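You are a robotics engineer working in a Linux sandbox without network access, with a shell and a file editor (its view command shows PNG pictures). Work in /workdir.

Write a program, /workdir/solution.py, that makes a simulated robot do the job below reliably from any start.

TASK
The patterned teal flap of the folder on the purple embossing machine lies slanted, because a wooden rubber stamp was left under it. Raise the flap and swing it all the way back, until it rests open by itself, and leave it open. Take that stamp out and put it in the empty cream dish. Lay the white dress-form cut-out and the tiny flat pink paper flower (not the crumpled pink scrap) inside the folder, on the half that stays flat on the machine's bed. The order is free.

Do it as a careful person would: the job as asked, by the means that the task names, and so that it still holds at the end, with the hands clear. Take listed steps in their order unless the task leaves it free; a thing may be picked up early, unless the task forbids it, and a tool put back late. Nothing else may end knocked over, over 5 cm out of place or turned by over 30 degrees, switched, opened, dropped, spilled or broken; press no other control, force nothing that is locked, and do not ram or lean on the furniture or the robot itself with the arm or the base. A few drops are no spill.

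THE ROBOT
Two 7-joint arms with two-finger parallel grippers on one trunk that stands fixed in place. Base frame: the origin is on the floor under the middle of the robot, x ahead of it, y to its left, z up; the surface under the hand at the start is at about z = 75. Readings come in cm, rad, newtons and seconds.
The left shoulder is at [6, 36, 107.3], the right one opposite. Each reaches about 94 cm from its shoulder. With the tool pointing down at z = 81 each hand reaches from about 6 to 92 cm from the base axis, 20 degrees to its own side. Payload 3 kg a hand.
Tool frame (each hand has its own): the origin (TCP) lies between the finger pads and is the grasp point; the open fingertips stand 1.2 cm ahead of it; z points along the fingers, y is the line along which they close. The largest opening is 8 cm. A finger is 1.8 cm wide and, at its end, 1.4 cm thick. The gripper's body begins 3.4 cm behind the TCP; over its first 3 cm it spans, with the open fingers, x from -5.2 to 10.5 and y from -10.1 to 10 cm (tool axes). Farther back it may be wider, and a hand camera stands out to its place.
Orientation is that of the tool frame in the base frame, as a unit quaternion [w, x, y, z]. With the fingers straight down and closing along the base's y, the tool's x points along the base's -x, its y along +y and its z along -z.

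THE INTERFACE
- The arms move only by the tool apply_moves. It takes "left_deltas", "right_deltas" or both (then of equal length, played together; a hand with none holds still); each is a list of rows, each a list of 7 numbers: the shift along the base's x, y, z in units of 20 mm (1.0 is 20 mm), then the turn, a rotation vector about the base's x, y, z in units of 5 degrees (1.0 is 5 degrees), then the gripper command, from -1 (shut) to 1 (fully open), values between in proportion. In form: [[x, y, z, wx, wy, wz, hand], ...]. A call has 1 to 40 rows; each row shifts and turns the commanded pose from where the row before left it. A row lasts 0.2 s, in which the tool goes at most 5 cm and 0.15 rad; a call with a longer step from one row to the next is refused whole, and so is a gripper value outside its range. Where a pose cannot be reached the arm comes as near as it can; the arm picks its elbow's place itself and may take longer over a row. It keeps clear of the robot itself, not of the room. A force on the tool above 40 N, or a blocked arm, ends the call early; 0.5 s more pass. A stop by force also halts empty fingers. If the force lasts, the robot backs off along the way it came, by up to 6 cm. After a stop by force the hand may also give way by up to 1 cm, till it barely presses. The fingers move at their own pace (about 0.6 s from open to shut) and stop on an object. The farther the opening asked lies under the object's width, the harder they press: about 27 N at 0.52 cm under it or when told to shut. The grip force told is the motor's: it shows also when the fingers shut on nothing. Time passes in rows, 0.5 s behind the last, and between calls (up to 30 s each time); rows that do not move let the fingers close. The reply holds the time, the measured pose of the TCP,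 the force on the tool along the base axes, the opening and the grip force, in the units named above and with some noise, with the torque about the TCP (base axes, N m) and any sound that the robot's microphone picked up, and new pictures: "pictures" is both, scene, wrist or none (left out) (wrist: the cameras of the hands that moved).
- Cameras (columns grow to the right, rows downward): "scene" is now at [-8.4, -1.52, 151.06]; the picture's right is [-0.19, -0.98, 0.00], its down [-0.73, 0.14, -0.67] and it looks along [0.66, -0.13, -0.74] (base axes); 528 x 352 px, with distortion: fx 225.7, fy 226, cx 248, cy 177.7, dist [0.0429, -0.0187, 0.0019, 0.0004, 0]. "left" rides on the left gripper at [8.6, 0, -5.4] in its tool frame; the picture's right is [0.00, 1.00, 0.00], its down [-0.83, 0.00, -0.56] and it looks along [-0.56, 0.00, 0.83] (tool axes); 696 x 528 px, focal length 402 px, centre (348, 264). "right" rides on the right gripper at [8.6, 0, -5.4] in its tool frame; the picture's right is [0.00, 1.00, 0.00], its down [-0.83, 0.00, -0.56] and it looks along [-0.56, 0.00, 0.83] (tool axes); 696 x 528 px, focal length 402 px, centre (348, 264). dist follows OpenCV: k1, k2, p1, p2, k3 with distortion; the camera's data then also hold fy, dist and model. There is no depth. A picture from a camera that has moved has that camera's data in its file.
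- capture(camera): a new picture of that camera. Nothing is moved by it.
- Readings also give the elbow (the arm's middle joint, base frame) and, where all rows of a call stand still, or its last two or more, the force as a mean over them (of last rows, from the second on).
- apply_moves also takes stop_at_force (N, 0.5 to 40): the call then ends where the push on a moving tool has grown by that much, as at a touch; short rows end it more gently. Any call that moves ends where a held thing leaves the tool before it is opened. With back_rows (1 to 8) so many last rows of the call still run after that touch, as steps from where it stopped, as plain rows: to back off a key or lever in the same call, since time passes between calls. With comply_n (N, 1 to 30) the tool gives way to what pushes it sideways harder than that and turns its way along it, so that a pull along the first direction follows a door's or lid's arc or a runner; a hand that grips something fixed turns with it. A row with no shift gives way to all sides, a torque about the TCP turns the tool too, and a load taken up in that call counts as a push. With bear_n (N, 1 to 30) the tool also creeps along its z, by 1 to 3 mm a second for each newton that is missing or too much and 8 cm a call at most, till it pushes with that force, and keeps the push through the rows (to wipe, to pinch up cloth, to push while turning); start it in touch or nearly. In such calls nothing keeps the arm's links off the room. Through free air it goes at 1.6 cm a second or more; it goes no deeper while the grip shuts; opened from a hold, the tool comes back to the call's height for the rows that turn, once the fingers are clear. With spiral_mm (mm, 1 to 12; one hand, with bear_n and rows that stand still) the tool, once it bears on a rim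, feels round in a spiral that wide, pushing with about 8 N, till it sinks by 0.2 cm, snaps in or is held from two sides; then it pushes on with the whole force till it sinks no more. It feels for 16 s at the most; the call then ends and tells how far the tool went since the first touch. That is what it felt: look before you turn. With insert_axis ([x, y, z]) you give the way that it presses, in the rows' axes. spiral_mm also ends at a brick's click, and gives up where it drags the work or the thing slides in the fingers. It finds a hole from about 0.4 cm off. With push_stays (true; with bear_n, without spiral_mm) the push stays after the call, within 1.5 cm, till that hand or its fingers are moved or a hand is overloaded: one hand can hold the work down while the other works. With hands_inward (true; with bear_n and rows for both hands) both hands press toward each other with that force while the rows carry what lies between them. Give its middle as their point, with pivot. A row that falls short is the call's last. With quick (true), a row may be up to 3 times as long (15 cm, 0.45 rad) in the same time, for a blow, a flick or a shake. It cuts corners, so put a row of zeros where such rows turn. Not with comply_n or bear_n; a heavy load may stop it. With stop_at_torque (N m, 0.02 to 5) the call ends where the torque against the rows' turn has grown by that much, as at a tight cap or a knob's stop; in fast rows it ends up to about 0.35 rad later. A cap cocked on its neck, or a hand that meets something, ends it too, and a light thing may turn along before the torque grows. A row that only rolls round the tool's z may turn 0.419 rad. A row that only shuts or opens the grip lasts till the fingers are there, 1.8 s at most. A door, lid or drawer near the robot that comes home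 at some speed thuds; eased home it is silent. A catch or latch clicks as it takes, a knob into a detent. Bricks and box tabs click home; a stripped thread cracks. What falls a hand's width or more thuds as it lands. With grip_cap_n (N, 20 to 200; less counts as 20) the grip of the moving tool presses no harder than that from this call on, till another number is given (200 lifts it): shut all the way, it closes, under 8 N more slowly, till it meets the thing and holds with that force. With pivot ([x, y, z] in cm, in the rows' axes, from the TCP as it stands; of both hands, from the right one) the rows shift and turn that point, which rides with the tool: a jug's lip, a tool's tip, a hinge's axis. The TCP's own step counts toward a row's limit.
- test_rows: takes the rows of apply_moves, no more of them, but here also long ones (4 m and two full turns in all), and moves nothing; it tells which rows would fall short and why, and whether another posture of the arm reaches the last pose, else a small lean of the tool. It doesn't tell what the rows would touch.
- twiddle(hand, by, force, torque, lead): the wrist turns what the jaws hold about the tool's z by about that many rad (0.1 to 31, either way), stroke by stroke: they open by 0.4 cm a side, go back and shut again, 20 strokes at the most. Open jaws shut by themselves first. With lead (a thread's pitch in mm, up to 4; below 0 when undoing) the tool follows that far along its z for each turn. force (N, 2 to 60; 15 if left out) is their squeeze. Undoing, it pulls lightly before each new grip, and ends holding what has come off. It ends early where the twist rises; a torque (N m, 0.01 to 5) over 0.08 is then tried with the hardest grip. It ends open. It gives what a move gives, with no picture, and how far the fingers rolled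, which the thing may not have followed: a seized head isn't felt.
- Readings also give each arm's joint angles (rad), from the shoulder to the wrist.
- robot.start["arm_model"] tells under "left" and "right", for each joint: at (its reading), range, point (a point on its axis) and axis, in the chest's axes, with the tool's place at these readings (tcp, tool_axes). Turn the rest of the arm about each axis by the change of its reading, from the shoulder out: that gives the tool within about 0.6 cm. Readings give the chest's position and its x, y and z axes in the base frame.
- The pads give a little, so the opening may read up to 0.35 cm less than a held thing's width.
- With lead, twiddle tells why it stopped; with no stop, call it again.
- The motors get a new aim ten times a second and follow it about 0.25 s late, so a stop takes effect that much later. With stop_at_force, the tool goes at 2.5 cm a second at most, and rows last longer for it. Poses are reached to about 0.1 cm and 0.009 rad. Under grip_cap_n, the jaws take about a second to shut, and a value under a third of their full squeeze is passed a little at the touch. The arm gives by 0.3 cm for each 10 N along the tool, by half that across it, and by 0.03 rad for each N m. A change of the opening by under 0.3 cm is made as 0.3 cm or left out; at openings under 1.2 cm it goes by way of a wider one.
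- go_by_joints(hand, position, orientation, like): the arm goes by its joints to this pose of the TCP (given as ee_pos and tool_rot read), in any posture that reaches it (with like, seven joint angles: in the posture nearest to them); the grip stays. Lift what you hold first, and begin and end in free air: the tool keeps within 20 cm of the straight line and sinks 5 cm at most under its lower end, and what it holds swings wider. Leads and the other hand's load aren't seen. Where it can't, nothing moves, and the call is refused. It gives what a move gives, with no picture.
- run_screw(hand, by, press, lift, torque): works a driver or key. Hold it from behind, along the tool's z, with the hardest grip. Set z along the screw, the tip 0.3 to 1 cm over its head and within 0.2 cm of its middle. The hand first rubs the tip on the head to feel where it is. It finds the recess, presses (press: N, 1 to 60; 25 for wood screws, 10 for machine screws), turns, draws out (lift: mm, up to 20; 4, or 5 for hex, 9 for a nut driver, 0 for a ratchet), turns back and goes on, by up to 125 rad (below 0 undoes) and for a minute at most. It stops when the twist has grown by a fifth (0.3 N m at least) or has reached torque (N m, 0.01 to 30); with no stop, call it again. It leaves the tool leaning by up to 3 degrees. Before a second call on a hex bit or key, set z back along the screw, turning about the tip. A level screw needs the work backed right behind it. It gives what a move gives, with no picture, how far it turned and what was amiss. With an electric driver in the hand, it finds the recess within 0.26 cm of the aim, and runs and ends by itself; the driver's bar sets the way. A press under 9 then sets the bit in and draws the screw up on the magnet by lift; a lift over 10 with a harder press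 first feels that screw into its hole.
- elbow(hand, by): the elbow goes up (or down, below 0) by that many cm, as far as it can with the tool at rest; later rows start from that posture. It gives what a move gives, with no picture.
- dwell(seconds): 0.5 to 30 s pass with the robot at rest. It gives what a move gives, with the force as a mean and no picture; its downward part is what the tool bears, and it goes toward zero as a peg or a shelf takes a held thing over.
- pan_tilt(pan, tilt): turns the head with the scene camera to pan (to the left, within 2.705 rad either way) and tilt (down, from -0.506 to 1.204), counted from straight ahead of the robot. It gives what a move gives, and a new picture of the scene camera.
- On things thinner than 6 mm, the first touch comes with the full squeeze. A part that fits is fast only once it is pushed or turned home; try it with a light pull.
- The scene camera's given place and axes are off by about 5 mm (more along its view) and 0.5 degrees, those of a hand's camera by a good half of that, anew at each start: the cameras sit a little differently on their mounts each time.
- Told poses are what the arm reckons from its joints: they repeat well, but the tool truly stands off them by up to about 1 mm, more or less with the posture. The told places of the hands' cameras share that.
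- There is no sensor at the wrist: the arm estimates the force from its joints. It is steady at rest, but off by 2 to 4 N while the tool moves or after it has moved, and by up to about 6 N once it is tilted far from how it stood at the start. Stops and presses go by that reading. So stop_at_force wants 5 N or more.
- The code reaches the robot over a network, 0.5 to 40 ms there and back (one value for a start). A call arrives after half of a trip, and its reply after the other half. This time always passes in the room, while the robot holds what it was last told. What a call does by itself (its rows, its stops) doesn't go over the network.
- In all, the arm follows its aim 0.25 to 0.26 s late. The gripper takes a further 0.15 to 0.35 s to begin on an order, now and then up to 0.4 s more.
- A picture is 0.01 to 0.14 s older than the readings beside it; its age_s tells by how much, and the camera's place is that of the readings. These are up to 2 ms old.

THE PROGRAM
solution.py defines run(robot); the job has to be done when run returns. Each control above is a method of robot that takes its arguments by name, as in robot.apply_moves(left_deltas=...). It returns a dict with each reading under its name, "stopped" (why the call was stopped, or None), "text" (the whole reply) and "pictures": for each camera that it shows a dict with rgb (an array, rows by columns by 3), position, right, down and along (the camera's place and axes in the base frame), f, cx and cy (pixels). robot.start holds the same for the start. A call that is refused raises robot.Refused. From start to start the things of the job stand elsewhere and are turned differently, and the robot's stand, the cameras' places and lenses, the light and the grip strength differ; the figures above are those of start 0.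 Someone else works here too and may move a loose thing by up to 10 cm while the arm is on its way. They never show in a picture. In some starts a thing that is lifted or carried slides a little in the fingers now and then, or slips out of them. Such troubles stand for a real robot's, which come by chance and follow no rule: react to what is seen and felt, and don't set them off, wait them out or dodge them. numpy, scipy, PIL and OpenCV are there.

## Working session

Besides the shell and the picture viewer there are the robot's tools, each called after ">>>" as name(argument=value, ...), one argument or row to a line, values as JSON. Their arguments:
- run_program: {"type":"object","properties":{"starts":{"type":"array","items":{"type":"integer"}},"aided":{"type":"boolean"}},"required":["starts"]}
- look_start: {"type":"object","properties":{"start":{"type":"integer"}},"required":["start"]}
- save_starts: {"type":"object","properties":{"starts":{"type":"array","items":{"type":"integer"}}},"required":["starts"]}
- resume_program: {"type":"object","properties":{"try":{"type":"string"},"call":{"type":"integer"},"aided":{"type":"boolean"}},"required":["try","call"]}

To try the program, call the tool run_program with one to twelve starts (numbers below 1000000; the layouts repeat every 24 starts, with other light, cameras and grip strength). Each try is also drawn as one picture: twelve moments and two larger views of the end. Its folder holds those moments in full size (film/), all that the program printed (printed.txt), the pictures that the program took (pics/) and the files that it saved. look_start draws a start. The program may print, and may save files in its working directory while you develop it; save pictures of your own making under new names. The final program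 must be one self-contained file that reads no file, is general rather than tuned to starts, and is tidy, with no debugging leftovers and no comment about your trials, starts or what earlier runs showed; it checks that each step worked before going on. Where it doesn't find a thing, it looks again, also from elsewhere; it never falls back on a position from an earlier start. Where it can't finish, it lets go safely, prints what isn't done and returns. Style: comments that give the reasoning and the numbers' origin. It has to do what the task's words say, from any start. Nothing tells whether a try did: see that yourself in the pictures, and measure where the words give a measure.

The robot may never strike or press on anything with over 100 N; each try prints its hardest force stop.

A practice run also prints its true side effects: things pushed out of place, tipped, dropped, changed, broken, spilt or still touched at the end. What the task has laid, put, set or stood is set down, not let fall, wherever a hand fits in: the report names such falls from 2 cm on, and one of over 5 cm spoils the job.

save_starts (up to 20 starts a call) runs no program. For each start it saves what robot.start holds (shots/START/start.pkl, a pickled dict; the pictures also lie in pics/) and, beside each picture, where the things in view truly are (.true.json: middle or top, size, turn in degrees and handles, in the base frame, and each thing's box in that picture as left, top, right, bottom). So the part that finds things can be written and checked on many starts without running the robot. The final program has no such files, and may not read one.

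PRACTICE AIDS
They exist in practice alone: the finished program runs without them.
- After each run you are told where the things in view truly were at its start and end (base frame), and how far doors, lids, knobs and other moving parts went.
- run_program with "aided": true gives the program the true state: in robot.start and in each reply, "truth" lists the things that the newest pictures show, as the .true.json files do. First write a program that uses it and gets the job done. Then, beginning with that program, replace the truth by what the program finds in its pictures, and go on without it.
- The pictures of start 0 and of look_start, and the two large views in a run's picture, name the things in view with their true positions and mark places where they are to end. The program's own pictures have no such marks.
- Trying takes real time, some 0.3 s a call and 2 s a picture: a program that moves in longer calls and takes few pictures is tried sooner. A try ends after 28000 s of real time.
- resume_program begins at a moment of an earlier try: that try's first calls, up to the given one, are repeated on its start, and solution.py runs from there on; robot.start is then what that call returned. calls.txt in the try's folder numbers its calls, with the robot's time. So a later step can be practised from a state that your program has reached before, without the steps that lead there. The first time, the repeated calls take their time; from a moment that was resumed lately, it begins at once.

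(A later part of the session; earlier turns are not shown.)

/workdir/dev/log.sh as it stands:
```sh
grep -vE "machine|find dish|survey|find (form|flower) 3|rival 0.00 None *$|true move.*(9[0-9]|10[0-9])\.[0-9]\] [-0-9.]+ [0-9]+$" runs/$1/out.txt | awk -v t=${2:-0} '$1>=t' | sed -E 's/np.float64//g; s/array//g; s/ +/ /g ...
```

```bash
cd /workdir; cat src/4_plan.py
```

```text
# ---------------------------------------------------------------- planning

@dataclass
class Grasp:
    hand: str
    pose: np.ndarray
    lean: float             # of the hand from the held thing
    turn: float             # likewise
    width: float            # of the thing between the pads
    opening: float          # on the way down
    load: np.ndarray        # points of the held thing, in the tool's axes
    foot: np.ndarray        # the middle of its foot, likewise
    thing: Thing


class Planner:
    """Chooses hands, postures and routes that are in reach and clear of the room. Costs only rank the
    options; one unit is about as unwelcome as one degree of needless tilt."""

    HOVER = 7.0             # from this height over its grasp a thing is in the middle of the picture
    FLAP_GAP = 4.5          # the opening that takes in the flap's edge, allowing for 6 degrees of error

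    def __init__(self, arms, room):
        self.arms, self.room = arms, room
        self.failed = []    # grasps that met something unseen, took nothing, or led nowhere

    def route(self, hand, start, goal):
        """For the empty hand: up, across and down. 88 cm clears the small things on the desk; higher
        routes, or ones drawn back toward the robot, are for passing the raised flap."""
        options = []
        for height, back in itertools.product((88.0, 93.0, 98.0, 103.0), (0.0, 4.0, 10.0)):
            vias = [at_height(shifted(pose, (-back, 0, 0)), max(height, pose[2])) for pose in (start, goal)]
            options.append((height + 2 * back, [start, *vias, goal]))
        opening = self.arms.opening[hand]

        def risk(path):
            # The two ends were checked when they were chosen, and may be meant to be tight.
            inner = [pose for pose in steps_along(path, 2.0, 10.0)
                     if min(np.linalg.norm(pose[:3] - end[:3]) for end in (start, goal)) > 2.5]
            return self.room.risk(hand, inner, opening, wanted=2.0, least=0.5) if inner else 0.0

        _, path = best_option(options, risk)
        return path and path[1:]

    def swing(self, goal_angle):
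        """A hand and its poses to lead the flap's free edge, loosely between the fingers, to an angle.
        The fingers may stand askew to the flap by 32 degrees, which keeps the wide gripper off the
        desk at both ends of the arc, and lets the hand tilt toward its own shoulder for reach."""
        machine = self.room.machine
        # Under a low flap there is room for a finger only if the hand comes in a little over its plane.
        first = max(machine.flap, min(machine.flap + 5.0, 20.0))
        angles = np.linspace(first, goal_angle, int(abs(goal_angle - first) / 5) + 2)
        options = []
        for hand, along, low, high, bias in itertools.product(HANDS, (-3.0, -4.5, -6.0), (2, 8, 15, 22),
                                                              (8, 15, 22, 29), range(-30, 31, 10)):
            leans = np.interp(np.abs(angles - 90), (15, 60), (high, low))
            sides = np.clip(90 - angles + bias, -max(35.0, angles.max() - 120), max(40.0, 60 - angles.min()))
            askew = np.abs(sides - (90 - angles))
            if askew.max() <= 32:
                cost = low + 0.6 * high + 0.5 * abs(bias) + 5 * abs(along)
                options.append((cost, (hand, along, leans, sides, askew)))

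        def poses(hand, along, leans, sides, _):
            def pose(k, radius):
                turn = Rotation.from_euler("ZXY", [machine.yaw, sides[k], -leans[k]], degrees=True).as_matrix()
                return self.arms.pose_with(hand, machine.on_flap(along, radius, angles[k]),
                                           turn @ np.diag([-1.0, 1.0, -1.0]))
            inside, outside = FLAP_WIDTH - 0.9, FLAP_WIDTH + 3.8
            return pose(0, outside), [pose(k, inside) for k in range(len(angles))], pose(-1, outside)

        def risk(option):
            before, arc, after = poses(*option)
            legs = [([before, arc[0]], angles[0]), ([arc[-1], after], angles[-1])]
            legs += [([pose], angle) for pose, angle in zip(arc, angles)]
            worst = 0.0
            for path, angle in legs:
                if worst < np.inf:
                    worst = max(worst, self.room.risk(option[0], path, self.FLAP_GAP, wanted=1.2, touch=("flap",),
                                                      machine=replace(machine, flap=angle)))
            return worst

        _, option = best_option(options, risk)
        return option and (option[0], *poses(*option), option[4])

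    def grasp_at(self, hand, thing, turn, askew, lean, side, offset):
        """The hand is turned by `turn` + `askew` from the thing; closing, the pads square it up. Flat
        things are pinched with the fingertips on their support. The stamp is held by its top 1.1 cm,
        since fingers at its ends do not fit under the dish's rim; deeper if its place is less sure."""
        length, width, height = thing.size
        depth = height if thing.name != "stamp" else 1.7 if thing.tumbled else 1.1
        axes = thing.axes()
        held_lean = wrap(lean - thing.pitch * np.cos(np.radians(turn)))
        top = 0.5 / max(abs(axes[2, 0]) / length, abs(axes[2, 2]) / height)     # over its middle
        tips = turn_z(turn) @ [offset, 0.0, height / 2] + (top - depth) * axes[2]       # in the thing's axes
        if thing.name == "form" and turn % 180:       # it is longer than the opening, but not up to its shoulders
            tips[0], width = -1.15, 7.1
        elif thing.name == "form":                    # leaning pads meet its thin edge only with their lower corners
            slope = np.tan(np.radians(held_lean)) * np.cos(np.radians(turn))
            pad = np.linspace(-0.9, 0.9, 13)
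            width = 2 * np.interp(tips[0] + pad[pad * slope < height - 0.9 * abs(slope)], *FORM_SIDE.T).max()
        elif thing.name == "stamp" and turn % 180:
            width = length
        pose = make_pose(thing.foot + axes @ tips, self.arms.unwound(hand, thing.yaw + turn + askew), lean, side)
        pose[:3] -= TIP * axes_of(pose)[:, 2]
        to_tool = turn_z(turn) @ axes_of(make_pose(thing.foot, 0.0, held_lean))
        foot = TIP * UP - tips @ to_tool
        opening = min(OPEN, width + 2.4 + abs(askew) / 25)
        return Grasp(hand, pose, held_lean, turn, width, opening, foot + box_skin(*thing.box()) @ to_tool, foot, thing)

    def grasps(self, thing):
        """All ways to take the thing, with their costs. The hand leans about the line along which it
        closes, so that the pads stay flat on the thing's sides. To keep the wide gripper off the
        flap, the housing or clutter, it may also stand askew, and for the stamp tilt sideways. Paper
        may be taken off its middle, and the form, where it lies along a step, by its foot and one shoulder."""
        if thing.name == "stamp":
            ways = [(90, 0, 0, 3)] + [(0, askew, 0, abs(askew)) for askew in (0, -15, 15, -30, 30)]
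            leans, lean_cost, sides = range(-30, 31, 5), 0.5, (0, -4, 4, -8, 8, -15, 15)
        else:
            turns = self.room.machine.yaw - thing.yaw + np.arange(0, 180, 15)       # the flower is round
            ways = [(turn, 0, offset, offset and 30) for turn in turns for offset in (0, -0.7, 0.7)]
            leans, lean_cost, sides = (0,) if thing.face_down else range(-24, 25, 6), 5.0, (0,)
        if thing.name == "form":
            ways = [(0, askew, offset, 0.3 * abs(askew) + (offset and 40 + 10 * abs(offset)))
                    for askew in (0, -20, 20, -40, 40) for offset in (0, -1, 1, -2, 2, -2.8, 2.8)]
            ways.append((90, 0, -1.5, 80))      # beside its neck, on the side of the camera
            leans = range(-40, 41, 5)           # for the far end of the bed, in front of the housing
        if thing.pitch:
            ways, leans, lean_cost = [(0, 0, 0, 0)], range(-35, 36, 5), 1.0
        for hand, (turn, askew, offset, cost), flip, lean, side in itertools.product(
                HANDS, ways, (0, 180), leans, sides):
            if thing.name == "form" and askew and abs(lean) > 10:       # mere corners would squeeze it away
                continue
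            grasp = self.grasp_at(hand, thing, turn + flip, askew, lean, side, offset)
            if self.arms.reaches(hand, grasp.pose):
                cost += lean_cost * abs(grasp.lean) + side ** 2 / 8
                cost += 60 * sum(np.linalg.norm(off[:3]) < 0.8 and abs(wrap(off[3], 180.0)) < 25.0
                                 for off in grasp.pose - np.reshape(self.failed, (-1, 6)))
                yield cost + 0.04 * abs(grasp.pose[3]), grasp

    def step_risk(self, pose, opening, level):
        """The cost of fingers under 2 mm, the error of seeing, from a step of the machine that rises over a level."""
        fingers = np.vstack([box_skin(*box) for box in finger_boxes(opening)]) @ axes_of(pose).T + pose[:3]
        fingers[:, 2] = np.maximum(fingers[:, 2], level + 0.4)
        gap = min(box_distance(self.room.machine.to_local(fingers), box).min() for box in MACHINE_BOXES[:2])
        return np.inf if gap < 0.0 else 400 * max(0.0, 0.2 - gap)

    def grasp_risk(self, grasp):
        """The fingertips may meet the thing's support, but not a step of the machine beside it."""
        cost = self.step_risk(grasp.pose, grasp.opening, grasp.thing.skin()[:, 2].min())
        if cost == np.inf:
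            return cost
        at_dish = np.linalg.norm(grasp.thing.foot[:2] - self.room.dish) < DISH_RADIUS + 1.0
        return cost + self.room.risk(grasp.hand, [shifted(grasp.pose, self.HOVER * UP), grasp.pose], grasp.opening,
                                     wanted=1.2, least=0.5, touch=("table", "bed", "dish")[:2 + int(at_dish)])

    def put_pose(self, grasp, foot, yaw, tip=(0.0, 0.0)):
        """The hand's pose with the thing's foot at `foot`, the hand at `yaw`, the thing tipped by `tip`."""
        pose = make_pose(foot, self.arms.unwound(grasp.hand, yaw), grasp.lean)
        pose[4:] += tip
        pose[:3] = foot - axes_of(pose) @ grasp.foot
        return pose

    def tips(self, hand, foot, amounts):
        """Extra tilts that lean the fingers away from the shoulder, which lengthens the reach."""
        out = foot - self.arms.shoulder[hand]
        return [(amount, amount * np.array([out[1], -out[0]]) / np.hypot(out[0], out[1])) for amount in amounts]

    def dish_puts(self, grasp):
        """The stamp's corners rest on the dish's wall, 1.2 cm over the table."""
        if abs(grasp.lean) > 45.0:
            return
        foot = np.array([*self.room.dish, TABLE + 1.2])
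        for yaw, (amount, tip) in itertools.product(range(-180, 180, 15), self.tips(grasp.hand, foot, (0, 5, 10, 15))):
            pose = self.put_pose(grasp, foot, yaw, tip)
            tips = np.vstack([box_skin(*box) for box in finger_boxes(grasp.width + 0.8)]) @ axes_of(pose).T + pose[:3]
            over_wall = np.linalg.norm(tips[:, :2] - foot[:2], axis=1) > DISH_RADIUS - 1.0
            pose[2] += max(0.0, DISH_RIM + 0.15 - tips[over_wall, 2].min())
            yield 3 * amount + 0.05 * abs(pose[3] - grasp.pose[3]), pose

    def folder_puts(self, grasp):
        """Places in the near part of the flat half, where the reach is shortest: the form between fingers
        that close across the hinge, the flower beside it, each 1 cm or more inside the edges. The
        stamp comes here only to be gripped anew: crosswise, far from the flap and the housing."""
        machine, name = self.room.machine, grasp.thing.name
        if name == "flower":
            spots = [(a, b, 2 * np.hypot(a + 4, b + 4.3)) for a in (-4.0, -1.0, 2.0) for b in (-3.3, -4.3, -6.6, -9.8)]
            yaws = range(-180, 180, 30)
        elif name == "form":
            spots = [(-4.6, -7.4, 0)] if grasp.turn % 180 else [(-1.3, -9.3, 0), (-1.3, -6.6, 10), (-1.3, -4.2, 20)]
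            yaws = machine.yaw, machine.yaw + 180
        else:
            spots, yaws = [(-3.0, -9.6, 0)], [machine.yaw + grasp.turn + turn for turn in (90, -90)]
        for (a, b, cost), yaw in itertools.product(spots, yaws):
            foot = machine.to_base([a, b, BED])
            for amount, tip in self.tips(grasp.hand, foot, (0, 3, 6, 9, 12, 16, 20)):
                pose = self.put_pose(grasp, foot, yaw, tip)
                yield cost + 3 * amount + 0.05 * abs(pose[3] - grasp.pose[3]), pose

    def rolling_puts(self, grasp):
        """A toppled stamp is turned toward its rubber side by as much as the hand can lean out over the bed's
        near edge. It settles upright from a tilt of up to 51 degrees, on its side from up to 129; 10 are kept
        in reserve. For a second turn the hand needs more reach, so the stamp goes close to that edge."""
        machine = self.room.machine
        for most, turn in itertools.product((65, 55, 45, 35, 25), range(-180, 180, 15)):
            lean = np.clip(grasp.lean, -most, most)
            rest = abs(grasp.lean - lean)
            if rest <= max(41.0, abs(grasp.thing.pitch) - 60.0):
                pose = make_pose((0.0, 0.0, 0.0), self.arms.unwound(grasp.hand, machine.yaw + turn), lean)
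                load = grasp.load @ axes_of(pose).T
                underside = [*load.mean(0)[:2], load[:, 2].min()]
                spot = machine.to_base([-3.0 if rest < 51.0 else -5.5, -8.6, BED])
                yield 2 * rest + 0.2 * abs(wrap(turn, 180.0)), shifted(pose, spot - underside)

    def carry(self, grasp, start, put):
        """The cost of a way to a point over `put`, and that way. So that what slips falls only a little,
        the load passes 1.2 cm over the bed (the long form, whose ends may droop, 1.8), and round the
        front of the flap and the dish where it has to."""
        machine = self.room.machine
        low, options = 1.8 if grasp.thing.name == "form" else 1.2, []
        for rise, front in itertools.product((low, 3.0, 6.0, 17.0), (None, -12.0, -15.0, -18.0, -22.0)):
            ends = []
            for pose in (start, put):
                lowest = (grasp.load @ axes_of(pose).T)[:, 2].min()
                ends.append(at_height(pose, max(pose[2], BED + rise - lowest)))
            vias = [shifted(end, turn_z(machine.yaw) @ [min(0.0, front - machine.to_local(end[:3])[0]), 0, 0])
                    for end in ends if front is not None]
            options.append((6 * rise + (0 if front is None else -front), [ends[0], *vias, ends[1]]))
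        return best_option(options, partial(self.room.risk, grasp.hand, opening=grasp.width, wanted=1.15,
                                            load=grasp.load))

    def put(self, grasp, start, goal, taken):
        """The cost, the pose and the way to set the held thing down in the "dish" or the "folder",
        clear of the points in `taken`. If there is none, the cost is infinite."""
        toppled = grasp.thing.name == "stamp" and grasp.thing.pitch
        puts = self.dish_puts if goal == "dish" else self.rolling_puts if toppled else self.folder_puts
        options = [(cost, pose) for cost, pose in puts(grasp) if self.arms.reaches(grasp.hand, pose)]
        taken = cKDTree(np.reshape(taken, (-1, 3))[:, :2])
        spread = np.vstack([grasp.load, *(box_skin(*box) for box in finger_boxes(grasp.width + 1.0)[::2])])

        def risk(pose):
            if taken.query((spread @ axes_of(pose).T + pose[:3])[:, :2])[0].min() < 0.6:
                return np.inf
            return self.room.risk(grasp.hand, [shifted(pose, 5 * UP), pose], grasp.width + 1.0, wanted=1.5,
                                  touch=("table", "bed", "dish"))

        best = np.inf, None, None
        for _ in range(4):
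            cost, pose = best_option(options, risk)
            if cost + 25 >= best[0]:        # 25 is what a low way round the flap costs
                break
            way_cost, way = self.carry(grasp, start, pose)
            best = min(best, (cost + way_cost, pose, way), key=lambda put: put[0])
            options = [option for option in options if abs(option[1][3] - pose[3]) > 10]
        return best

    def fetch(self, thing, goal, taken):
        """The cheapest clear grasp from which the thing can also be set down; or None."""
        best, best_cost = None, np.inf
        put_costs = Counter()       # by what decides how the thing can be set down
        for cost, grasp in sorted(self.grasps(thing), key=lambda pair: pair[0]):
            kind = grasp.hand, grasp.lean, thing.name != "flower" and grasp.turn
            if cost + put_costs[kind] < best_cost:
                cost += self.grasp_risk(grasp)
                if cost + put_costs[kind] < best_cost:
                    put_costs[kind] = self.put(grasp, grasp.pose, goal, taken)[0]
                    if cost + put_costs[kind] < best_cost:
                        best, best_cost = grasp, cost + put_costs[kind]
        return best

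    def drag(self, thing):
        """A hand, a pose with its shut fingertips on the thing, and a shift that takes the thing 5 cm
        into the open, or on the bed toward the middle of that. None if there is no such way."""
        machine, body = self.room.machine, thing.skin()
        level = body[:, 2].min()
        on_bed = level > BED - 0.4
        skip = ("table", "bed")[:1 + int(on_bed)]
        if on_bed and thing.name == "form":     # it clings to the folder more than to fingertips
            return None
        if on_bed:
            shift = (machine.to_base([-3.0, -8.0, 0.0]) - thing.middle()) * (1, 1, 0)
            shifts = [(0.0, shift)] if np.linalg.norm(shift) > 1.0 else []
        else:
            shifts = []
            for heading in range(0, 360, 20):
                shift = turn_z(heading) @ [5.0, 0.0, 0.0]
                gaps = [self.room.distance(body * (1, 1, 0) + (TABLE + 0.5) * UP + share * shift, machine, skip).min()
                        for share in (0.0, 0.2, 0.5, 1.0)]
                if min(gaps) > gaps[0] - 0.1 and gaps[-1] > gaps[0] + 1.0:
                    shifts.append((-10.0 * np.minimum(gaps, 4.0).sum(), shift))
        # The fingertips press best on the thing's middle; if it leans, lower down, where it sinks less.
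        axes, best, options = thing.axes(), -0.2 * np.sign(wrap(thing.pitch, 90.0)), []
        for (cost, shift), hand, along, ahead, yaw, lean in itertools.product(
                sorted(shifts, key=lambda pair: pair[0])[:3], HANDS, (0.0, -0.2, 0.2, -0.35, 0.35),
                (0.0, 0.35, 0.7, 1.05), range(-180, 180, 30), (0, -5, 5, -10, 10, -20, 20)):
            point = thing.middle() + along * thing.size[0] * axes[:, 0] + ahead * unit(shift)
            point[2] = body[np.linalg.norm(body[:, :2] - point[:2], axis=1) < 1.5, 2].max(initial=level)
            pose = make_pose(point, self.arms.unwound(hand, yaw), lean)
            pose[:3] -= TIP * axes_of(pose)[:, 2]
            cost += 80 * abs(along - best) + 30 * ahead + 2 * abs(lean) + 0.04 * abs(pose[3])
            options.append((cost, (hand, pose, shift)))

        def risk(option):
            hand, pose, shift = option
            if self.step_risk(pose, 0.0, level):
                return np.inf
            path = [shifted(pose, self.HOVER * UP), pose, at_height(shifted(pose, shift), min(pose[2], level + 2.0))]
            return self.room.risk(hand, path, 0.0, wanted=1.0, least=0.5, touch=("table", "bed"))

        return best_option(options, risk)[1]
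```

```bash
cd /workdir; cat src/5_job.py
```

```text
# ---------------------------------------------------------------- the job

class Job:
    """Looks, does the first thing that is still to do, and looks again, till nothing is left. So each
    step is checked, and whatever slipped, was moved or fell back is simply done once more."""

    TRIES = 10      # for each step
    # Where the hand takes its pictures (place from the hinge's middle, lean). The first two show
    # the desk from places 15 cm apart, for heights; the third shows all of the folder.
    SURVEY = (((-23.0, -12.0, 101.0), -14.0), ((-19.0, 2.0, 101.0), -12.0), ((-12.0, -5.0, 99.0), -5.0))
    # For a thing that they miss: close over the bed, which may glare from afar, and round about.
    SEARCH = (((-7.0, -8.0, 96.0), -18.0), ((-10.0, 9.0, 100.0), -14.0), ((-28.0, 6.0, 96.0), -14.0),
              ((-28.0, -18.0, 96.0), -14.0), ((-10.0, -20.0, 100.0), -14.0), ((-20.0, -6.0, 92.0), -5.0))

    def __init__(self, robot):
        self.arms = Arms(robot)
        self.room = Room(self.arms)
        self.eyes = Eyes(robot, self.arms, self.room)
        self.plan = Planner(self.arms, self.room)
        self.views = []
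        self.stamp = self.form = None
        self.last_held = {}     # where the hand last had each thing
        self.fallen = set()
        self.missed = np.zeros(3)   # where a thing was last aimed at in vain
        self.tries = Counter()
        self.tasks = {"raise the flap": self.raise_flap, "put the stamp in the dish": self.stow_stamp,
                      "swing the flap right back": self.open_flap, "lay the dress form": self.lay_form,
                      "lay the flower": self.lay_flower}
        self.done = set()
        self.dead_ends = Counter()

    def run(self):
        self.find_machine()
        while not all(self.settled(task) for task in self.tasks):
            self.survey()

    def settled(self, task):
        """Whether the newest views show the task done; if not, a step toward that is made. A dead end may
        be a mere error of seeing, so the task is dropped only at the third. The others still go on,
        unless the flap or the stamp covers the bed."""
        if self.dead_ends[task] == 3:
            return True
        self.done.discard(task)
        try:
            if self.tasks[task]():
                self.done.add(task)
        except GiveUp as reason:
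            self.dead_ends[task] += 1
            if self.dead_ends[task] == 3:
                machine = self.room.machine
                if machine.flap < FLAP_RAISED or self.stamp and machine.clearance(self.stamp.middle()) < 0:
                    raise
                print(f"Cannot {task}, because {reason}.")
        return task in self.done

    def raise_flap(self):
        if self.room.machine.flap >= FLAP_RAISED:
            return True
        self.swing(FLAP_UPRIGHT)
        return False

    def stow_stamp(self):
        self.stamp = self.stamp or self.search("stamp")
        if self.room.in_dish(self.stamp) and abs(self.stamp.pitch) < 25.0:
            return True
        self.move_stamp(self.stamp)
        return False

    def open_flap(self):
        if self.room.machine.flap > FLAP_OPEN - 10.0:
            return True
        self.swing(FLAP_OPEN)
        return False

    def lay_form(self):
        self.form = self.search("form")
        if self.in_folder(self.form):
            return True
        flower = self.eyes.find("flower", self.views)
        self.fetch(self.form, "folder", footprint(flower) if flower else ())
        return False

    def lay_flower(self):
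        flower = self.search("flower")
        taken = footprint(self.form) if self.form else np.zeros((0, 3))
        if self.in_folder(flower) and cKDTree(taken).query(flower.foot)[0] > 0.7:
            return True
        self.fetch(flower, "folder", taken)
        return False

    def attempt(self, step):
        self.tries[step] += 1
        if self.tries[step] > self.TRIES:
            raise GiveUp(f"{self.TRIES} tries with the {step} failed")

    def in_folder(self, thing):
        """Whether all of its outline lies on the flat half, give or take the 2 mm that seeing errs by."""
        along, across, height = self.room.machine.to_local(footprint(thing)).T
        return (height.min() > BED - 0.1 and np.abs(along).max() < FLAP_HALF + 0.2
                and -FLAP_WIDTH - 0.2 < across.min() and across.max() < -0.4)

    # ------------------------------------------------------------ getting about

    @staticmethod
    def parking(hand):
        """High and drawn back to the hand's own side, clear of the other arm's work."""
        side = 1 if hand == "left" else -1
        return make_pose((46.0, 30.0 * side, 104.0), -42.0 * side, 12.0)

    def go(self, hand, goal):
        start = self.arms.pose(hand)
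        if np.abs(start - goal).max() < 0.5:
            return True
        path = [goal] if self.room.machine is None else self.plan.route(hand, start, goal)
        return bool(path) and self.arms.arrives(hand, path)

    def travel(self, hand, goal):
        """Takes the empty, open hand to a pose, with the other one out of its way. Tells whether it got there."""
        other = HANDS[1 - HANDS.index(hand)]
        self.go(other, self.parking(other))
        if self.arms.opening[hand] < OPEN:
            self.arms.grip(hand, OPEN)
        if hand in self.arms.cramped and self.go(hand, self.parking(hand)):
            self.arms.uncramp(hand)
        return self.go(hand, goal)

    def let_go(self):
        """Sets down what a hand still holds, straight below it, and takes both hands away."""
        for hand in HANDS:
            if self.arms.opening[hand] < 1.0:
                self.set_down(hand, self.arms.pose(hand), self.arms.pose(hand)[2] - TABLE, self.arms.width(hand))
            self.go(hand, self.parking(hand))

    # ------------------------------------------------------------ looking

    def view_from(self, place, lean):
        machine = self.room.machine
        pose = make_pose(machine.to_base(place), machine.yaw, lean)
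        middle = machine.to_base([0.0, -FLAP_WIDTH / 2, 0.0])
        near, far = HANDS if middle[1] < 0 else HANDS[::-1]
        hand = near if self.arms.reaches(near, pose) or not self.arms.reaches(far, pose) else far
        self.travel(hand, pose)
        return self.eyes.look(hand)     # a picture from short of the pose is good too

    def find_machine(self):
        """The teal folder is looked for in the first pictures, then along the desk from their height."""
        guess = self.eyes.rough_machine(self.eyes.first_views)
        for x, y in itertools.product((55.0, 40.0, 68.0), (-5.0, 25.0, -35.0)):
            if guess is None:
                hand = "left" if y > 0 else "right"
                self.travel(hand, make_pose((x, y, 108.0), 0.0, -8.0))
                guess = self.eyes.rough_machine([self.eyes.look(hand)])
        if guess is None:
            raise GiveUp("the teal folder is not to be seen")
        self.room.machine = guess
        for _ in range(3):
            views = [self.view_from(*station) for station in self.SURVEY]
            self.room.machine, share = fit_machine(views, self.eyes.rough_machine(views) or guess, fixed=False)
            if share > 0.6 and np.hypot(self.room.machine.x - guess.x, self.room.machine.y - guess.y) < 6.0:
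                return self.survey(views)
            guess = self.room.machine
        raise GiveUp("the teal patch does not have the folder's shape")

    def survey(self, views=None):
        """Measures the flap, and finds the dish, the stamp and whatever else stands about."""
        room = self.room
        self.views = views or [self.view_from(*station) for station in self.SURVEY]
        room.machine, share = fit_machine(self.views, room.machine, fixed=True)
        moved, moved_share = fit_machine(self.views, self.eyes.rough_machine(self.views) or room.machine, fixed=False)
        if moved_share > share + 0.08:      # a shift of 2 cm costs about 0.1 of the share, noise under 0.04
            room.machine = moved
        for view in self.views:
            view.hide(folder_sheets(room.machine)[1], 3)
        # The open flap may have come down over the filled dish; then neither dish nor stamp need be seen again.
        covered = room.machine.flap > 120.0 and self.stamp and room.in_dish(self.stamp)
        dish = self.eyes.find("dish", self.views) if covered else self.search("dish")
        if dish:
            room.dish = dish.foot[:2]
        desk = room.machine.to_base([-14.0, -6.0, TABLE])
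        room.set_clutter(raised_points(self.views[1], self.views[::2], desk, 32.0))
        self.stamp = self.locate("stamp") or (self.stamp if covered and room.in_dish(self.stamp) else None)
        if self.stamp:
            room.unclutter(self.stamp)

    def locate(self, name):
        """A thing that has fallen may have bounced, and may lie any way up; the flower looks much the same then."""
        usual = self.eyes.find(name, self.views)
        if name not in self.fallen or name == "flower" or usual and usual.fit > 0.45:     # toppled, they fit by less
            return usual
        tumbled = self.eyes.find_tumbled(name, self.views, self.last_held[name], 18.0 if name == "stamp" else 10.0)
        if tumbled:     # two pictures from closer by, in front of the flap, settle its height and attitude
            a, b, _ = self.room.machine.to_local(tumbled.middle())
            close = [self.view_from((min(a, -15.0), b + side, 87.0), 0.0) for side in (-5.0, 5.0)]
            tumbled = self.eyes.find_tumbled(name, self.views + close, tumbled.middle(), 1.5)
        if usual and tumbled:
            apart = np.linalg.norm(usual.middle() - tumbled.middle())
            if apart < 0.8 and not tumbled.pitch or apart > 4.0 and usual.fit > tumbled.fit:
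                return usual
        return tumbled or usual

    def search(self, name):
        """In the survey's views, then from elsewhere; last, in case it has toppled from the hand."""
        thing = self.locate(name)
        for station in self.SEARCH:
            thing = thing or self.eyes.find(name, [self.view_from(*station)])
        if thing is None and name in self.last_held:
            self.fallen.add(name)
            thing = self.locate(name)
        if thing is None:
            raise GiveUp(f"the {name} is not to be seen")
        if thing.tumbled or name == "stamp":
            self.room.unclutter(thing)
        return thing

    # ------------------------------------------------------------ the flap

    def swing(self, angle):
        """Takes the flap's free edge between the fingers, without pinching it, and leads it round."""
        self.attempt("flap")
        plan = self.plan.swing(angle)
        if plan is None:
            raise GiveUp("no hand gets at the flap's edge")
        hand, before, arc, after, askew = plan
        arms = self.arms
        if not self.travel(hand, before):
            return
        arms.grip(hand, self.plan.FLAP_GAP)
        if arms.move(hand, arc[:1], step=1.0, stop_at_force=10.0):
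            arms.move(hand, [before], step=1.0)
            return
        for first in range(0, len(arc) - 1, 6):
            # The narrowest gap in which the flap lies askew with 0.4 cm of play on either side.
            slant = np.radians(askew[first:first + 7].max())
            arms.grip(hand, max(1.4, 2 * (TIP * np.sin(slant) + 0.4) / np.cos(slant)))
            if arms.move(hand, arc[first + 1:first + 7], step=1.2, stop_at_force=15.0):
                after = shifted(arms.pose(hand), -5.0 * axes_of(arms.pose(hand))[:, 2])
                break
        arms.grip(hand, 3.5)
        arms.move(hand, [after], step=1.0)

    # ------------------------------------------------------------ the loose things

    def move_stamp(self, stamp):
        """The upright flap may be in the way at the stamp, the open one at the dish. If neither lets one
        grip do it, or the stamp has toppled, it is first set down on the bed, where it is easier to get at."""
        machine = self.room.machine
        other = FLAP_UPRIGHT if machine.flap > 120.0 else FLAP_OPEN
        for goal, flap in itertools.product(("dish", "folder"), (machine.flap, other)):
            self.room.machine = replace(machine, flap=flap)
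            grasp = self.plan.fetch(stamp, goal, ())
            self.room.machine = machine
            if grasp:
                return self.swing(flap) if flap == other else self.fetch(stamp, goal, ())
        return self.drag(stamp)

    def fetch(self, thing, goal, taken):
        """Takes the thing to the "dish" or the "folder", clear of the points in `taken`."""
        leaning = thing.name == "form" and thing.pitch      # pinched aslant, its thin edge may catch in a pad
        grasp = None if leaning and self.plan.drag(thing) else self.plan.fetch(thing, goal, taken)
        if grasp is None:
            return self.drag(thing)
        self.attempt(thing.name)
        grasp = self.aim(grasp)
        if grasp:
            if self.pick(grasp):
                if not thing.tumbled:
                    self.fallen.discard(thing.name)
                self.deliver(grasp, goal, taken)
            self.last_held[thing.name] = self.arms.pose(grasp.hand)[:3]

    def drag(self, thing):
        """What the fingers do not fit round is drawn into the open under their tips, slowly, so that they
        follow it down. It may come only part of the way; then this is done again."""
        self.attempt(thing.name)
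        plan = self.plan.drag(thing)
        if plan is None:
            raise GiveUp(f"no hand gets at the {thing.name}")
        hand, pose, shift = plan
        arms = self.arms
        if self.travel(hand, shifted(pose, self.plan.HOVER * UP)):
            arms.grip(hand, 0.0)
            self.touch_down(hand, pose, 3.0)
            arms.move(hand, [shifted(arms.pose(hand), shift)], step=0.13, bear_n=8.0)
            self.last_held[thing.name] = arms.pose(hand)[:3]
            arms.move(hand, [at_height(arms.pose(hand), pose[2] + self.plan.HOVER)], step=1.0)
            arms.grip(hand, OPEN)

    def aim(self, grasp):
        """Looks at the thing from just over the grasp, and corrects that. If it is not seen there, it may
        have been moved: None. But if the next survey finds it at the same place, it is merely hidden."""
        old = grasp.thing
        if not self.travel(grasp.hand, shifted(grasp.pose, self.plan.HOVER * UP)):
            return None
        if old.tumbled:         # it has just been seen from close by
            return grasp
        new = self.eyes.find(old.name, [self.eyes.look(grasp.hand)])
        if new and np.linalg.norm(new.foot - old.foot) < 0.8:
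            turn = 0.0 if old.name == "flower" else wrap(new.yaw - old.yaw, 180.0)
            if abs(turn) <= 8.0:
                return replace(grasp, pose=grasp.pose + np.array([*(new.foot - old.foot), turn, 0.0, 0.0]), thing=new)
        hidden = np.linalg.norm(old.foot - self.missed) < 0.5
        self.missed = old.foot
        return grasp if hidden else None

    def touch_down(self, hand, pose, beyond):
        """Down to a touch, or to `beyond` cm under the pose; tells how far over the pose it ends. The
        force reading drifts, so a touch well over the pose counts only when it is felt there twice.
        From a touch the hand goes 1 mm back: fingers that move while they press on something jam."""
        arms, felt = self.arms, np.inf
        if arms.pose(hand)[2] > pose[2] + 1.5:
            arms.move(hand, [shifted(pose, 1.2 * UP)], step=1.0, stop_at_force=10.0)
        while arms.move(hand, [shifted(pose, -beyond * UP)], step=0.1, stop_at_force=TOUCH):
            before, felt = felt, arms.pose(hand)[2]
            arms.move(hand, [at_height(pose, felt + 0.1)])
            if felt < pose[2] + 0.3 or felt > before - 0.2:
                break
        return arms.pose(hand)[2] - pose[2]

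    def pick(self, grasp):
        """Tells whether the fingers have closed on something of the thing's width."""
        arms, hand, stamp = self.arms, grasp.hand, grasp.thing.name == "stamp"
        arms.grip(hand, grasp.opening)
        # Paper is taken where the fingertips touch its support. A leaning piece has none under it, and
        # is kept at the tips too: higher up, a thin edge may stay caught in a pad.
        beyond = 0.0 if stamp else 0.3 if grasp.thing.tumbled else 1.5
        if self.touch_down(hand, grasp.pose, beyond) < 0.8:
            if grasp.thing.face_down:       # its petals slope like a roof; only the base, over them, can be pinched
                arms.move(hand, [shifted(arms.pose(hand), 0.27 * UP)])
                arms.grip(hand, FLOWER_BASE - 0.05, grip_cap_n=20)
                return True
            arms.grip(hand, 0.0, grip_cap_n=200 if stamp else 20)       # paper gets the lightest grip
            if abs(arms.width(hand) - grasp.width) < 0.9 and not arms.readings["stopped"]:
                return True
            arms.grip(hand, grasp.opening)
        arms.move(hand, [shifted(grasp.pose, self.plan.HOVER * UP)], step=2.0)
        self.plan.failed.append(grasp.pose)
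        return False

    def deliver(self, grasp, goal, taken):
        """Carries the thing to its place. If the way is barred, it goes back to where it was taken."""
        arms, hand = self.arms, grasp.hand
        width, trail = arms.width(hand), [arms.pose(hand)]
        for _ in range(3):
            _, pose, path = self.plan.put(grasp, arms.pose(hand), goal, taken)
            if path is None:
                break
            for via in path:
                arrived = arms.arrives(hand, [via], step=1.0 if via is path[0] else 2.0)
                if not arrived:                         # fingers that have lost their thing need time to shut
                    arms.grip(hand, arms.opening[hand])
                    break
                trail.append(via)
            if arms.width(hand) < 0.6 * width:          # it slipped out; the next survey finds it
                self.fallen.add(grasp.thing.name)
                arms.move(hand, [shifted(arms.pose(hand), 4.0 * UP)])
                return arms.grip(hand, OPEN)
            if not arrived:
                break
            if goal == "folder":
                return self.strip(hand, pose) if grasp.thing.face_down else self.set_down(hand, pose, 0.8, width)
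            dish = self.eyes.find("dish", [self.eyes.look(hand, grasp.load)])
            shift = np.zeros(2) if dish is None else dish.foot[:2] - self.room.dish
            self.room.dish = self.room.dish + shift
            if np.linalg.norm(shift) < 0.6:
                return self.set_down(hand, shifted(pose, (*shift, 0.0)), 0.5 * grasp.thing.tumbled, width)
        self.plan.failed.append(grasp.pose)
        arms.move(hand, trail[:0:-1] or trail, step=2.0)
        return self.set_down(hand, trail[0], 0.3, width)

    def set_down(self, hand, pose, beyond, width):
        """Opens by just 1 cm, so as to shove nothing, and goes straight up."""
        self.touch_down(hand, pose, beyond)
        self.arms.grip(hand, width + 1.0)
        here = self.arms.pose(hand)
        self.arms.move(hand, [shifted(here, 2.0 * UP), shifted(here, 5.0 * UP)], step=1.0)

    def strip(self, hand, pose):
        """The face-down flower tends to stay caught in a pad. So it is pressed on the bed, with about
        8 N, while the fingers open, till the camera shows it lying there."""
        arms = self.arms
        pinch = arms.opening[hand]
        for _ in range(3):
            arms.grip(hand, pinch)
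            self.touch_down(hand, pose, 0.8)
            arms.move(hand, [shifted(arms.pose(hand), -0.4 * UP)], step=0.3)
            arms.grip(hand, 3.5, grip_cap_n=200)
            arms.move(hand, [shifted(pose, self.plan.HOVER * UP)], step=1.0)
            if self.eyes.find("flower", [self.eyes.look(hand)]):
                break


def run(robot):
    job = Job(robot)
    try:
        job.run()
    except (GiveUp, robot.Refused) as reason:
        print(f"Stopped, because {reason}.")
    job.let_go()
    left = [task for task in job.tasks if task not in job.done]
    if left:
        print(f"Not done, or not confirmed: {'; '.join(left)}.")
    else:
        print("Done: the flap lies open, the stamp is in the dish, the form and the flower are in the folder.")
```

```bash
cd /workdir; ls runs/072_start162; cat runs/072_start162/printed.txt | tail -20; sed -n 1,112p runs/072_start162/calls.txt | cut -c1-160 | sed -n 60,100p
```

```text
calls.txt
film
film.png
log.pkl
out.txt
pics
printed.txt
solution.py
Done: the flap lies open, the stamp is in the dish, the form and the flower are in the folder.
60 156.2 s capture
61 158.2 s apply_moves
62 158.2 s capture
63 160.0 s apply_moves
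64 160.0 s capture
65 183.0 s apply_moves
66 183.0 s capture
67 186.9 s apply_moves
68 189.7 s apply_moves
69 193.6 s apply_moves
70 194.3 s apply_moves
71 196.6 s apply_moves
72 198.5 s apply_moves
73 201.4 s apply_moves
74 202.6 s apply_moves
75 205.9 s apply_moves
76 206.6 s apply_moves
77 208.3 s apply_moves
78 209.0 s apply_moves
79 210.7 s apply_moves
80 212.2 s apply_moves
81 213.9 s apply_moves
82 216.7 s apply_moves
83 216.7 s capture
84 218.7 s apply_moves
85 218.7 s capture
86 220.5 s apply_moves
87 220.5 s capture
88 244.2 s apply_moves
89 244.2 s capture
90 247.2 s apply_moves
91 250.1 s apply_moves
92 253.5 s apply_moves
93 254.2 s apply_moves
94 256.5 s apply_moves
95 258.1 s apply_moves
96 260.9 s apply_moves
97 264.5 s apply_moves
98 265.2 s apply_moves
99 266.7 s apply_moves
100 268.2 s apply_moves
```

```bash
cd /workdir; bash dev/log.sh 072_start165 0 80; awk '{printf "%s", ($4=="capture")?"C":"."}' runs/072_start165/calls.txt
```

```text
9 swing (101.0, ('right', ([71.76, -7.26, 83.53, -2.72, 37.74, -8.59]), ([ 71.75, 6.26, 90.88, 7.05, -33.16, -23.39]))) cpu 12
59 find stamp 3 pic 5 fit 0.54 rival 0.16 (([75.93, -5.54, 78.9 ]), 90) [ 0.03 -0.04 0. ]
59 fetch ('stamp', 'dish', (98.0), ('right', ([75.93, -5.71, 81.59, 0. , 8. , 0. ]), 5.8)) cpu 18
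59 fetch ('stamp', 'dish', (98.0), ('right', ([75.93, -5.71, 81.59, 0. , 8. , 0. ]), 5.8)) cpu 17
91 find stamp 1 pic 6 fit 0.58 rival 0.12 (([75.93, -5.54, 78.9 ]), 90) [ 0.03 -0.04 0. ]
102 pick (True, 5.8, 41.1, None)
108 true move rubber stamp [75.9, -5.5, 80.2] -> [62.6, 15.6, 81.5] -90.0 8
116 set_down (([62.65, 15.83, 79.45, 0. , 0. , 0. ]), 5.8)
116 deliver ('right', ([ 0.89, 1. , -0.23, 1.11, 0.22, 1.05, 0.65]))
121 true move rubber stamp [62.6, 15.6, 81.5] -> [62.6, 15.7, 77.4] -90.0 4
125 find stamp 3 pic 10 fit 0.32 rival 0.19 (([62.61, 15.39, 76.2 ]), 90) [ 0.01 -0.31 0.4 ]
125 swing (150.0, ('left', ([73.25, 5.64, 90.98, 0.6 , -7.94, -8.03]), ([ 73.24, 14.44, 85.05, 0.67, -34.98, -2.15])))
166 find stamp 3 pic 13 fit 0.36 rival 0.25 (([62.77, 15.39, 76.2 ]), 90) [ 0.17 -0.31 0.4 ]
166 fetch ('form', 'folder', (150.0), ('right', ([52.53, -5.05, 76.2 , 0. , 0. , 0. ]), (2.52)))
189 find form 1 pic 14 fit 0.54 rival 0.18 (([52.45, -5.05, 75. ]), 0) [ 0.15 -0.05 0. ]
199 touch right [52.45 -4.95 76.26] F [-1.0, -1.0, 1.3]
202 pick (True, 2.42, 17.2, None)
212 touch right [75.02 -5.26 80.2 ] F [-0.6, -0.2, 0.3]
215 set_down (([74.96, -5.34, 80.1 , 0.04, 0. , 0. ]), 2.42)
215 deliver ('right', ([ 0.56, 0.92, -0.21, 1.24, 0.2 , 1. , 0.33]))
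220 true move chipboard dress form [51.8, -5.0, 75.2] -> [73.8, -5.4, 79.0] -90.0 0
224 find stamp 3 pic 17 fit 0.34 rival 0.11 (([62.73, 15.43, 76.2 ]), 90) [ 0.13 -0.27 0.4 ]
224 fetch ('flower', 'folder', (150.0), ('right', ([51.13, 2.87, 76.2 , 30.04, 0. , 0. ]), 2.0))
248 find flower 1 pic 18 fit 0.48 rival 0.17 (([50.97, 3.03, 75. ]), 50) [-0.03 0.03 0. ]
258 touch right [51.01 3.04 76.25] F [-0.7, -0.6, 0.1]
261 pick (True, 1.79, 20.0, None)
269 touch right [72.32 -0.33 80.14] F [-0.6, -0.3, 0.3]
272 set_down (([72.25, -0.34, 80.1 , 60. , 0. , 0. ]), 1.79)
272 deliver ('right', ([ 0.47, 0.9 , 0.03, 1.25, -0.02, 0.99, -0.55]))
278 true move paper flower [51.0, 3.0, 75.3] -> [72.2, -0.4, 79.1] -59.0 0
281 find stamp 3 pic 21 fit 0.34 rival 0.17 (([62.74, 15.38, 76.2 ]), 90) [ 0.14 -0.32 0.4 ]
281 swing (101.0, ('left', ([75.26, 11.91, 89.86, -1.8 , 25.98, -6.88]), ([ 75.3 , 19.55, 90.88, 0.48, -10.97, -7.99])))
321 find stamp 3 pic 24 fit 0.49 rival 0.16 (([62.62, 15.68, 76.2 ]), 92) [ 0.02 -0.02 0.4 ]
345 find form 1 pic 25 fit 0.53 rival 0.18 (([74.54, -5.4 , 78.9 ]), 0) [ 0.24 -0. 0. ]
354 Done: the flap lies open, the stamp is in the dish, the form and the flower are in the folder.
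..C.C.C.............C.C.C.C........C......C.C.C............C.C.C.C..............C.C.C.C.............C.C.C.............C.C.C..C.
```

```bash
cd /workdir; cat dev/replay.py; cat src/9_dev.py; ls dev | tail -20; cat dev/t_shift.py
```

```text
import sys,time,numpy as np,pickle
sys.path.insert(0,'/workdir/dev')
exec(''.join(open('/workdir/src/'+f).read() for f in ['1_head.py','2_arms.py','3_eyes.py','4_plan.py','5_job.py']))
from data import *
np.set_printoptions(precision=2,suppress=True,linewidth=200)
def VC(e,ref=None):
    v=View(picture(e),np.array(e['pose']),e['width'],e.get('load')); r=v if ref is None else View(picture(ref),np.array(ref['pose']),ref['width'])
    v.position=v.position+axes_of(v.pose)@r.mount_error(); return v
class R: pass
def job_at(run,i):
    "job state as after the survey whose first picture is entry i"
    L=entries(run); s=int(run.rstrip('/').split('start')[-1])%24
    r=R(); r.start=pickle.load(open(f'/workdir/shots/{s}/start.pkl','rb')); j=Job(r)
    vs=[VC(e) for e in L[i:i+3]]
    first=[VC(e) for e in L[:3]]
    j.room.machine,_=fit_machine(first,j.eyes.rough_machine(first),False); j.survey(vs); return j,L
def clutter_pic(j):
    m=j.room.machine; mid=m.to_base([-14,-6,TABLE]); P=j.room.clutter.data; P=P[np.argsort(P[:,2])]
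    return mid,P
if __name__=='__main__':
    ims=[]
    for a in sys.argv[1:]:
        run,i=a.split(':'); j,L=job_at('/workdir/runs/'+run,int(i)); mid,P=clutter_pic(j); v=j.views[0]
        uv=v.project(level_map(mid,32,.125)).astype(np.float32); im=cv2.remap(picture(L[int(i)])['rgb'],uv,None,cv2.INTER_LINEAR)//2+20
        for p in P:
            c=cv2.applyColorMap(np.uint8([[np.clip((p[2]-75)*25,0,255)]]),cv2.COLORMAP_JET)[0,0,::-1]
            cv2.circle(im,tuple(np.round((p[:2]-mid[:2]+32)/.125).astype(int).tolist()),2,c.tolist(),-1)
        ims.append(im)
    if len(ims)==1: ims+=[picture(e)['rgb'][:513] for e in L[int(i):int(i)+2]]
    Image.fromarray(np.hstack(ims)).save('/workdir/dev/a.png')


# ======== dev logging
import builtins,pickle,time
np.set_printoptions(precision=2,suppress=True,linewidth=200)
_T={}; _LOG=[]; _J=[]
_N={'stamp':'rubber stamp','form':'chipboard dress form','flower':'paper flower','dish':'bead dish'}
def say(*a):
    with open('out.txt','a') as f: builtins.print('%.0f'%(_J[0].readings['time'] if _J else 0),*a,file=f)
_print=print
def print(*a): say(*a); _print(*a)
_view=Eyes.view
def _look(self,hand,load=None):
    import sys
    _J[:]=[self.arms]
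    r=self.robot.capture(camera=hand); p=dict(r['pictures'][hand]); p.pop('rgb')
    for t in r.get('truth') or []:
        o=_T.get(t['name'])
        if o and t['name'] in _N.values() and np.linalg.norm(np.subtract(t['centre'],o['centre']))>0.25: say('   true move',t['name'],o['centre'],'->',t['centre'],t.get('yaw'),t.get('tilt'))
        _T[t['name']]=t
    _LOG.append(dict(tag=sys._getframe(1).f_code.co_name,cam=hand,pic=p,truth=r.get('truth'),width=self.arms.width(hand),pose=self.arms.pose(hand),load=load,machine=self.room.machine and vars(self.room.machine).copy(),dish=self.room.dish))
    pickle.dump(_LOG,open('log.pkl','wb'))
    return self.view(hand,r['pictures'][hand],load)
Eyes.look=_look
_sight=sightings; _FITS=[]
def sightings(*a):
    for f in _sight(*a): _FITS.append(f); yield f
_find=Eyes.find
def _f(self,name,views):
    _FITS.clear(); th=_find(self,name,views); t=_T.get(_N[name]); best=max([f[0] for f in _FITS],default=0)
    rival=max([f[0] for f in _FITS if th is not None and np.linalg.norm(f[1][:2]-th.foot[:2])>4],default=0); err=''
    if th and t:
        c=np.array([*t['centre'][:2],t['foot_top_z'][0]])+(turn_z(t['yaw']+90)@[.5,0,0] if name=='form' else 0); err=th.foot-c
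        if np.linalg.norm(err[:2])>.6: err='%s ERR'%err
    say('  find',name,len(views),'pic',len(_LOG)-1,'fit %.2f rival %.2f'%(best,rival),th and (th.foot,th.yaw),err); return th
Eyes.find=_f
_fm=fit_machine
def fit_machine(views,guess,fixed):
    m,q=_fm(views,guess,fixed); t=_T.get('embossing folder lid')
    say('  machine',np.array([m.x,m.y,m.yaw,m.flap,q]),t and np.array([m.x-t['pivot'][0],m.y-t['pivot'][1],m.flap-t['now']])); return m,q
_mv=Arms.move
def _m(self,hand,path,step=3.0,**o):
    st=_mv(self,hand,path,step,**o); off=self.pose(hand)-path[-1]
    if st and 'as much as was asked' in st: say('  touch',hand,self.pose(hand)[:3],'F',self.readings[hand+'_contact_force'])
    elif st or np.linalg.norm(off[:3])>.4 or np.abs(off[3:]).max()>2: say('  MOVE',hand,st and st[:100],'off',off)
    return st
Arms.move=_m
def _wrapm(cls,name,show):
    f=getattr(cls,name)
    def g(self,*a,**k):
        t=time.process_time(); r=f(self,*a,**k); say(name,show(self,a,r),'cpu %.0f'%(time.process_time()-t)); return r
    setattr(cls,name,g)
_wrapm(Planner,'swing',lambda s,a,r:(a[0],r and (r[0],r[2][0],r[2][-1])))
_wrapm(Planner,'fetch',lambda s,a,r:(a[0].name,a[1],s.room.machine.flap,r and (r.hand,r.pose,r.width)))
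_wrapm(Job,'pick',lambda s,a,r:(r,s.arms.width(a[0].hand),s.arms.readings[a[0].hand+'_grasp_force'],s.arms.readings['stopped']))
_wrapm(Job,'set_down',lambda s,a,r:(a[1],a[3]))
_wrapm(Job,'survey',lambda s,a,r:s.room.clutter.n)
_go=Job.go
def _g(self,hand,goal):
    r=_go(self,hand,goal)
    if not r: say('  GO FAILED',hand,goal,self.arms.pose(hand))
    return r
Job.go=_g
_ff=Eyes.find_tumbled
def _ff2(self,name,views,place,reach):
    th=_ff(self,name,views,place,reach); t=_T.get(_N[name])
    say('  tumbled',name,len(views),th and ('fit %.2f'%th.fit,round(th.pitch),round(th.yaw),th.size[:2],t and th.middle()-t['centre']-(th.axes()[:,0]*.5 if name=='form' else 0)),t and (self.room.machine.to_local(t['centre']),t['yaw'],t['tilt'])); return th
Eyes.find_tumbled=_ff2
_wrapm(Planner,'drag',lambda s,a,r:(a[0].name,s.room.machine.to_local(a[0].middle()),r and (r[0],s.room.machine.to_local(r[1][:3]),r[1][3:],r[2])))
_wrapm(Job,'strip',lambda s,a,r:a[1])
_wrapm(Arms,'uncramp',lambda s,a,r:(a[0],s.readings[a[0]+'_joint angles'],s.pose(a[0])))
_wrapm(Job,'deliver',lambda s,a,r:(a[0].hand,np.array(s.arms.readings[a[0].hand+'_joint angles'])))
t_land.py
t_lean.py
t_lean2.py
t_len.py
t_machine.py
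t_match.py
t_pic.py
t_plan.py
t_plans.py
t_rect.py
t_roll.py
t_shift.py
t_stampsil.py
t_stereo.py
t_tub.py
t_tv.py
t_vis.py
t_why.py
truth.py
tumble.py
import sys,glob
sys.argv=sys.argv[:1]
exec(open('/workdir/dev/replay.py').read().split("if __name__")[0])
cv2.setNumThreads(1); out=[]
for run in sorted(sum([glob.glob(f'/workdir/runs/{n}_start*') for n in ('018','045','051','052','058','060')],[])):
    L=entries(run); first=[VC(e) for e in L[:3]]; m0,_=fit_machine(first,Eyes.rough_machine(first),False)
    for i in range(3,len(L)-2):
        if all(e['tag']=='view_from' for e in L[i:i+3]) and all(np.abs(np.array(L[i+k]['pose'][:3])-L[k]['pose'][:3]).max()<1.5 for k in range(3)):
            vs=[VC(e) for e in L[i:i+3]]
            a,sa=fit_machine(vs,m0,True); b,sb=fit_machine(vs,Eyes.rough_machine(vs) or m0,False)
            out.append((sb-sa,sa,np.hypot(a.x-b.x,a.y-b.y),b.yaw,run[-12:],i))
            pickle.dump(out,open('/tmp/shift.pkl','wb'))
```

```bash
cd /workdir; python3 dev/sheet.py 072_start165 19 25 dev/a.png; cat dev/sheet.py; ls runs/072_start165/pics
```

```text
import sys,glob,cv2,numpy as np,os
d=sys.argv[1]; lo=int(sys.argv[2]); hi=int(sys.argv[3]); out=sys.argv[4]
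fs=sorted(f for f in glob.glob(f'runs/{d}/pics/*.png') if 'scene' not in f and lo<=int(os.path.basename(f)[:3])<=hi)
ims=[]
for f in fs:
    im=cv2.resize(cv2.imread(f),(348,264),interpolation=cv2.INTER_AREA)
    cv2.putText(im,os.path.basename(f)[:-4],(4,16),0,0.55,(0,255,255),2); ims.append(im)
while len(ims)%4: ims.append(np.zeros_like(ims[0]))
cv2.imwrite(out,np.vstack([np.hstack(ims[i:i+4]) for i in range(0,len(ims),4)]))
000_left.json
000_left.png
000_right.json
000_right.png
000_scene.json
000_scene.png
004_right.json
004_right.png
006_right.json
006_right.png
008_right.json
008_right.png
026_right.json
026_right.png
029_right.json
029_right.png
031_right.json
031_right.png
034_right.json
034_right.png
046_right.json
046_right.png
055_right.json
055_right.png
057_right.json
057_right.png
059_right.json
059_right.png
076_right.json
076_right.png
078_right.json
078_right.png
080_right.json
080_right.png
083_right.json
083_right.png
100_right.json
100_right.png
102_right.json
102_right.png
105_right.json
105_right.png
108_right.json
108_right.png
124_right.json
124_right.png
126_right.json
126_right.png
128_right.json
128_right.png
144_left.json
144_left.png
146_left.json
146_left.png
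148_left.json
148_left.png
152_right.json
152_right.pngTraceback (most recent call last):
  File "/workdir/dev/sheet.py", line 9, in <module>
    cv2.imwrite(out,np.vstack([np.hstack(ims[i:i+4]) for i in range(0,len(ims),4)]))
                    ~~~~~~~~~^^^^^^^^^^^^^^^^^^^^^^^^^^^^^^^^^^^^^^^^^^^^^^^^^^^^^^
    return _nx.concatenate(arrs, 0, dtype=dtype, casting=casting)
           ~~~~~~~~~~~~~~~^^^^^^^^^^^^^^^^^^^^^^^^^^^^^^^^^^^^^^^
ValueError: need at least one array to concatenate
```

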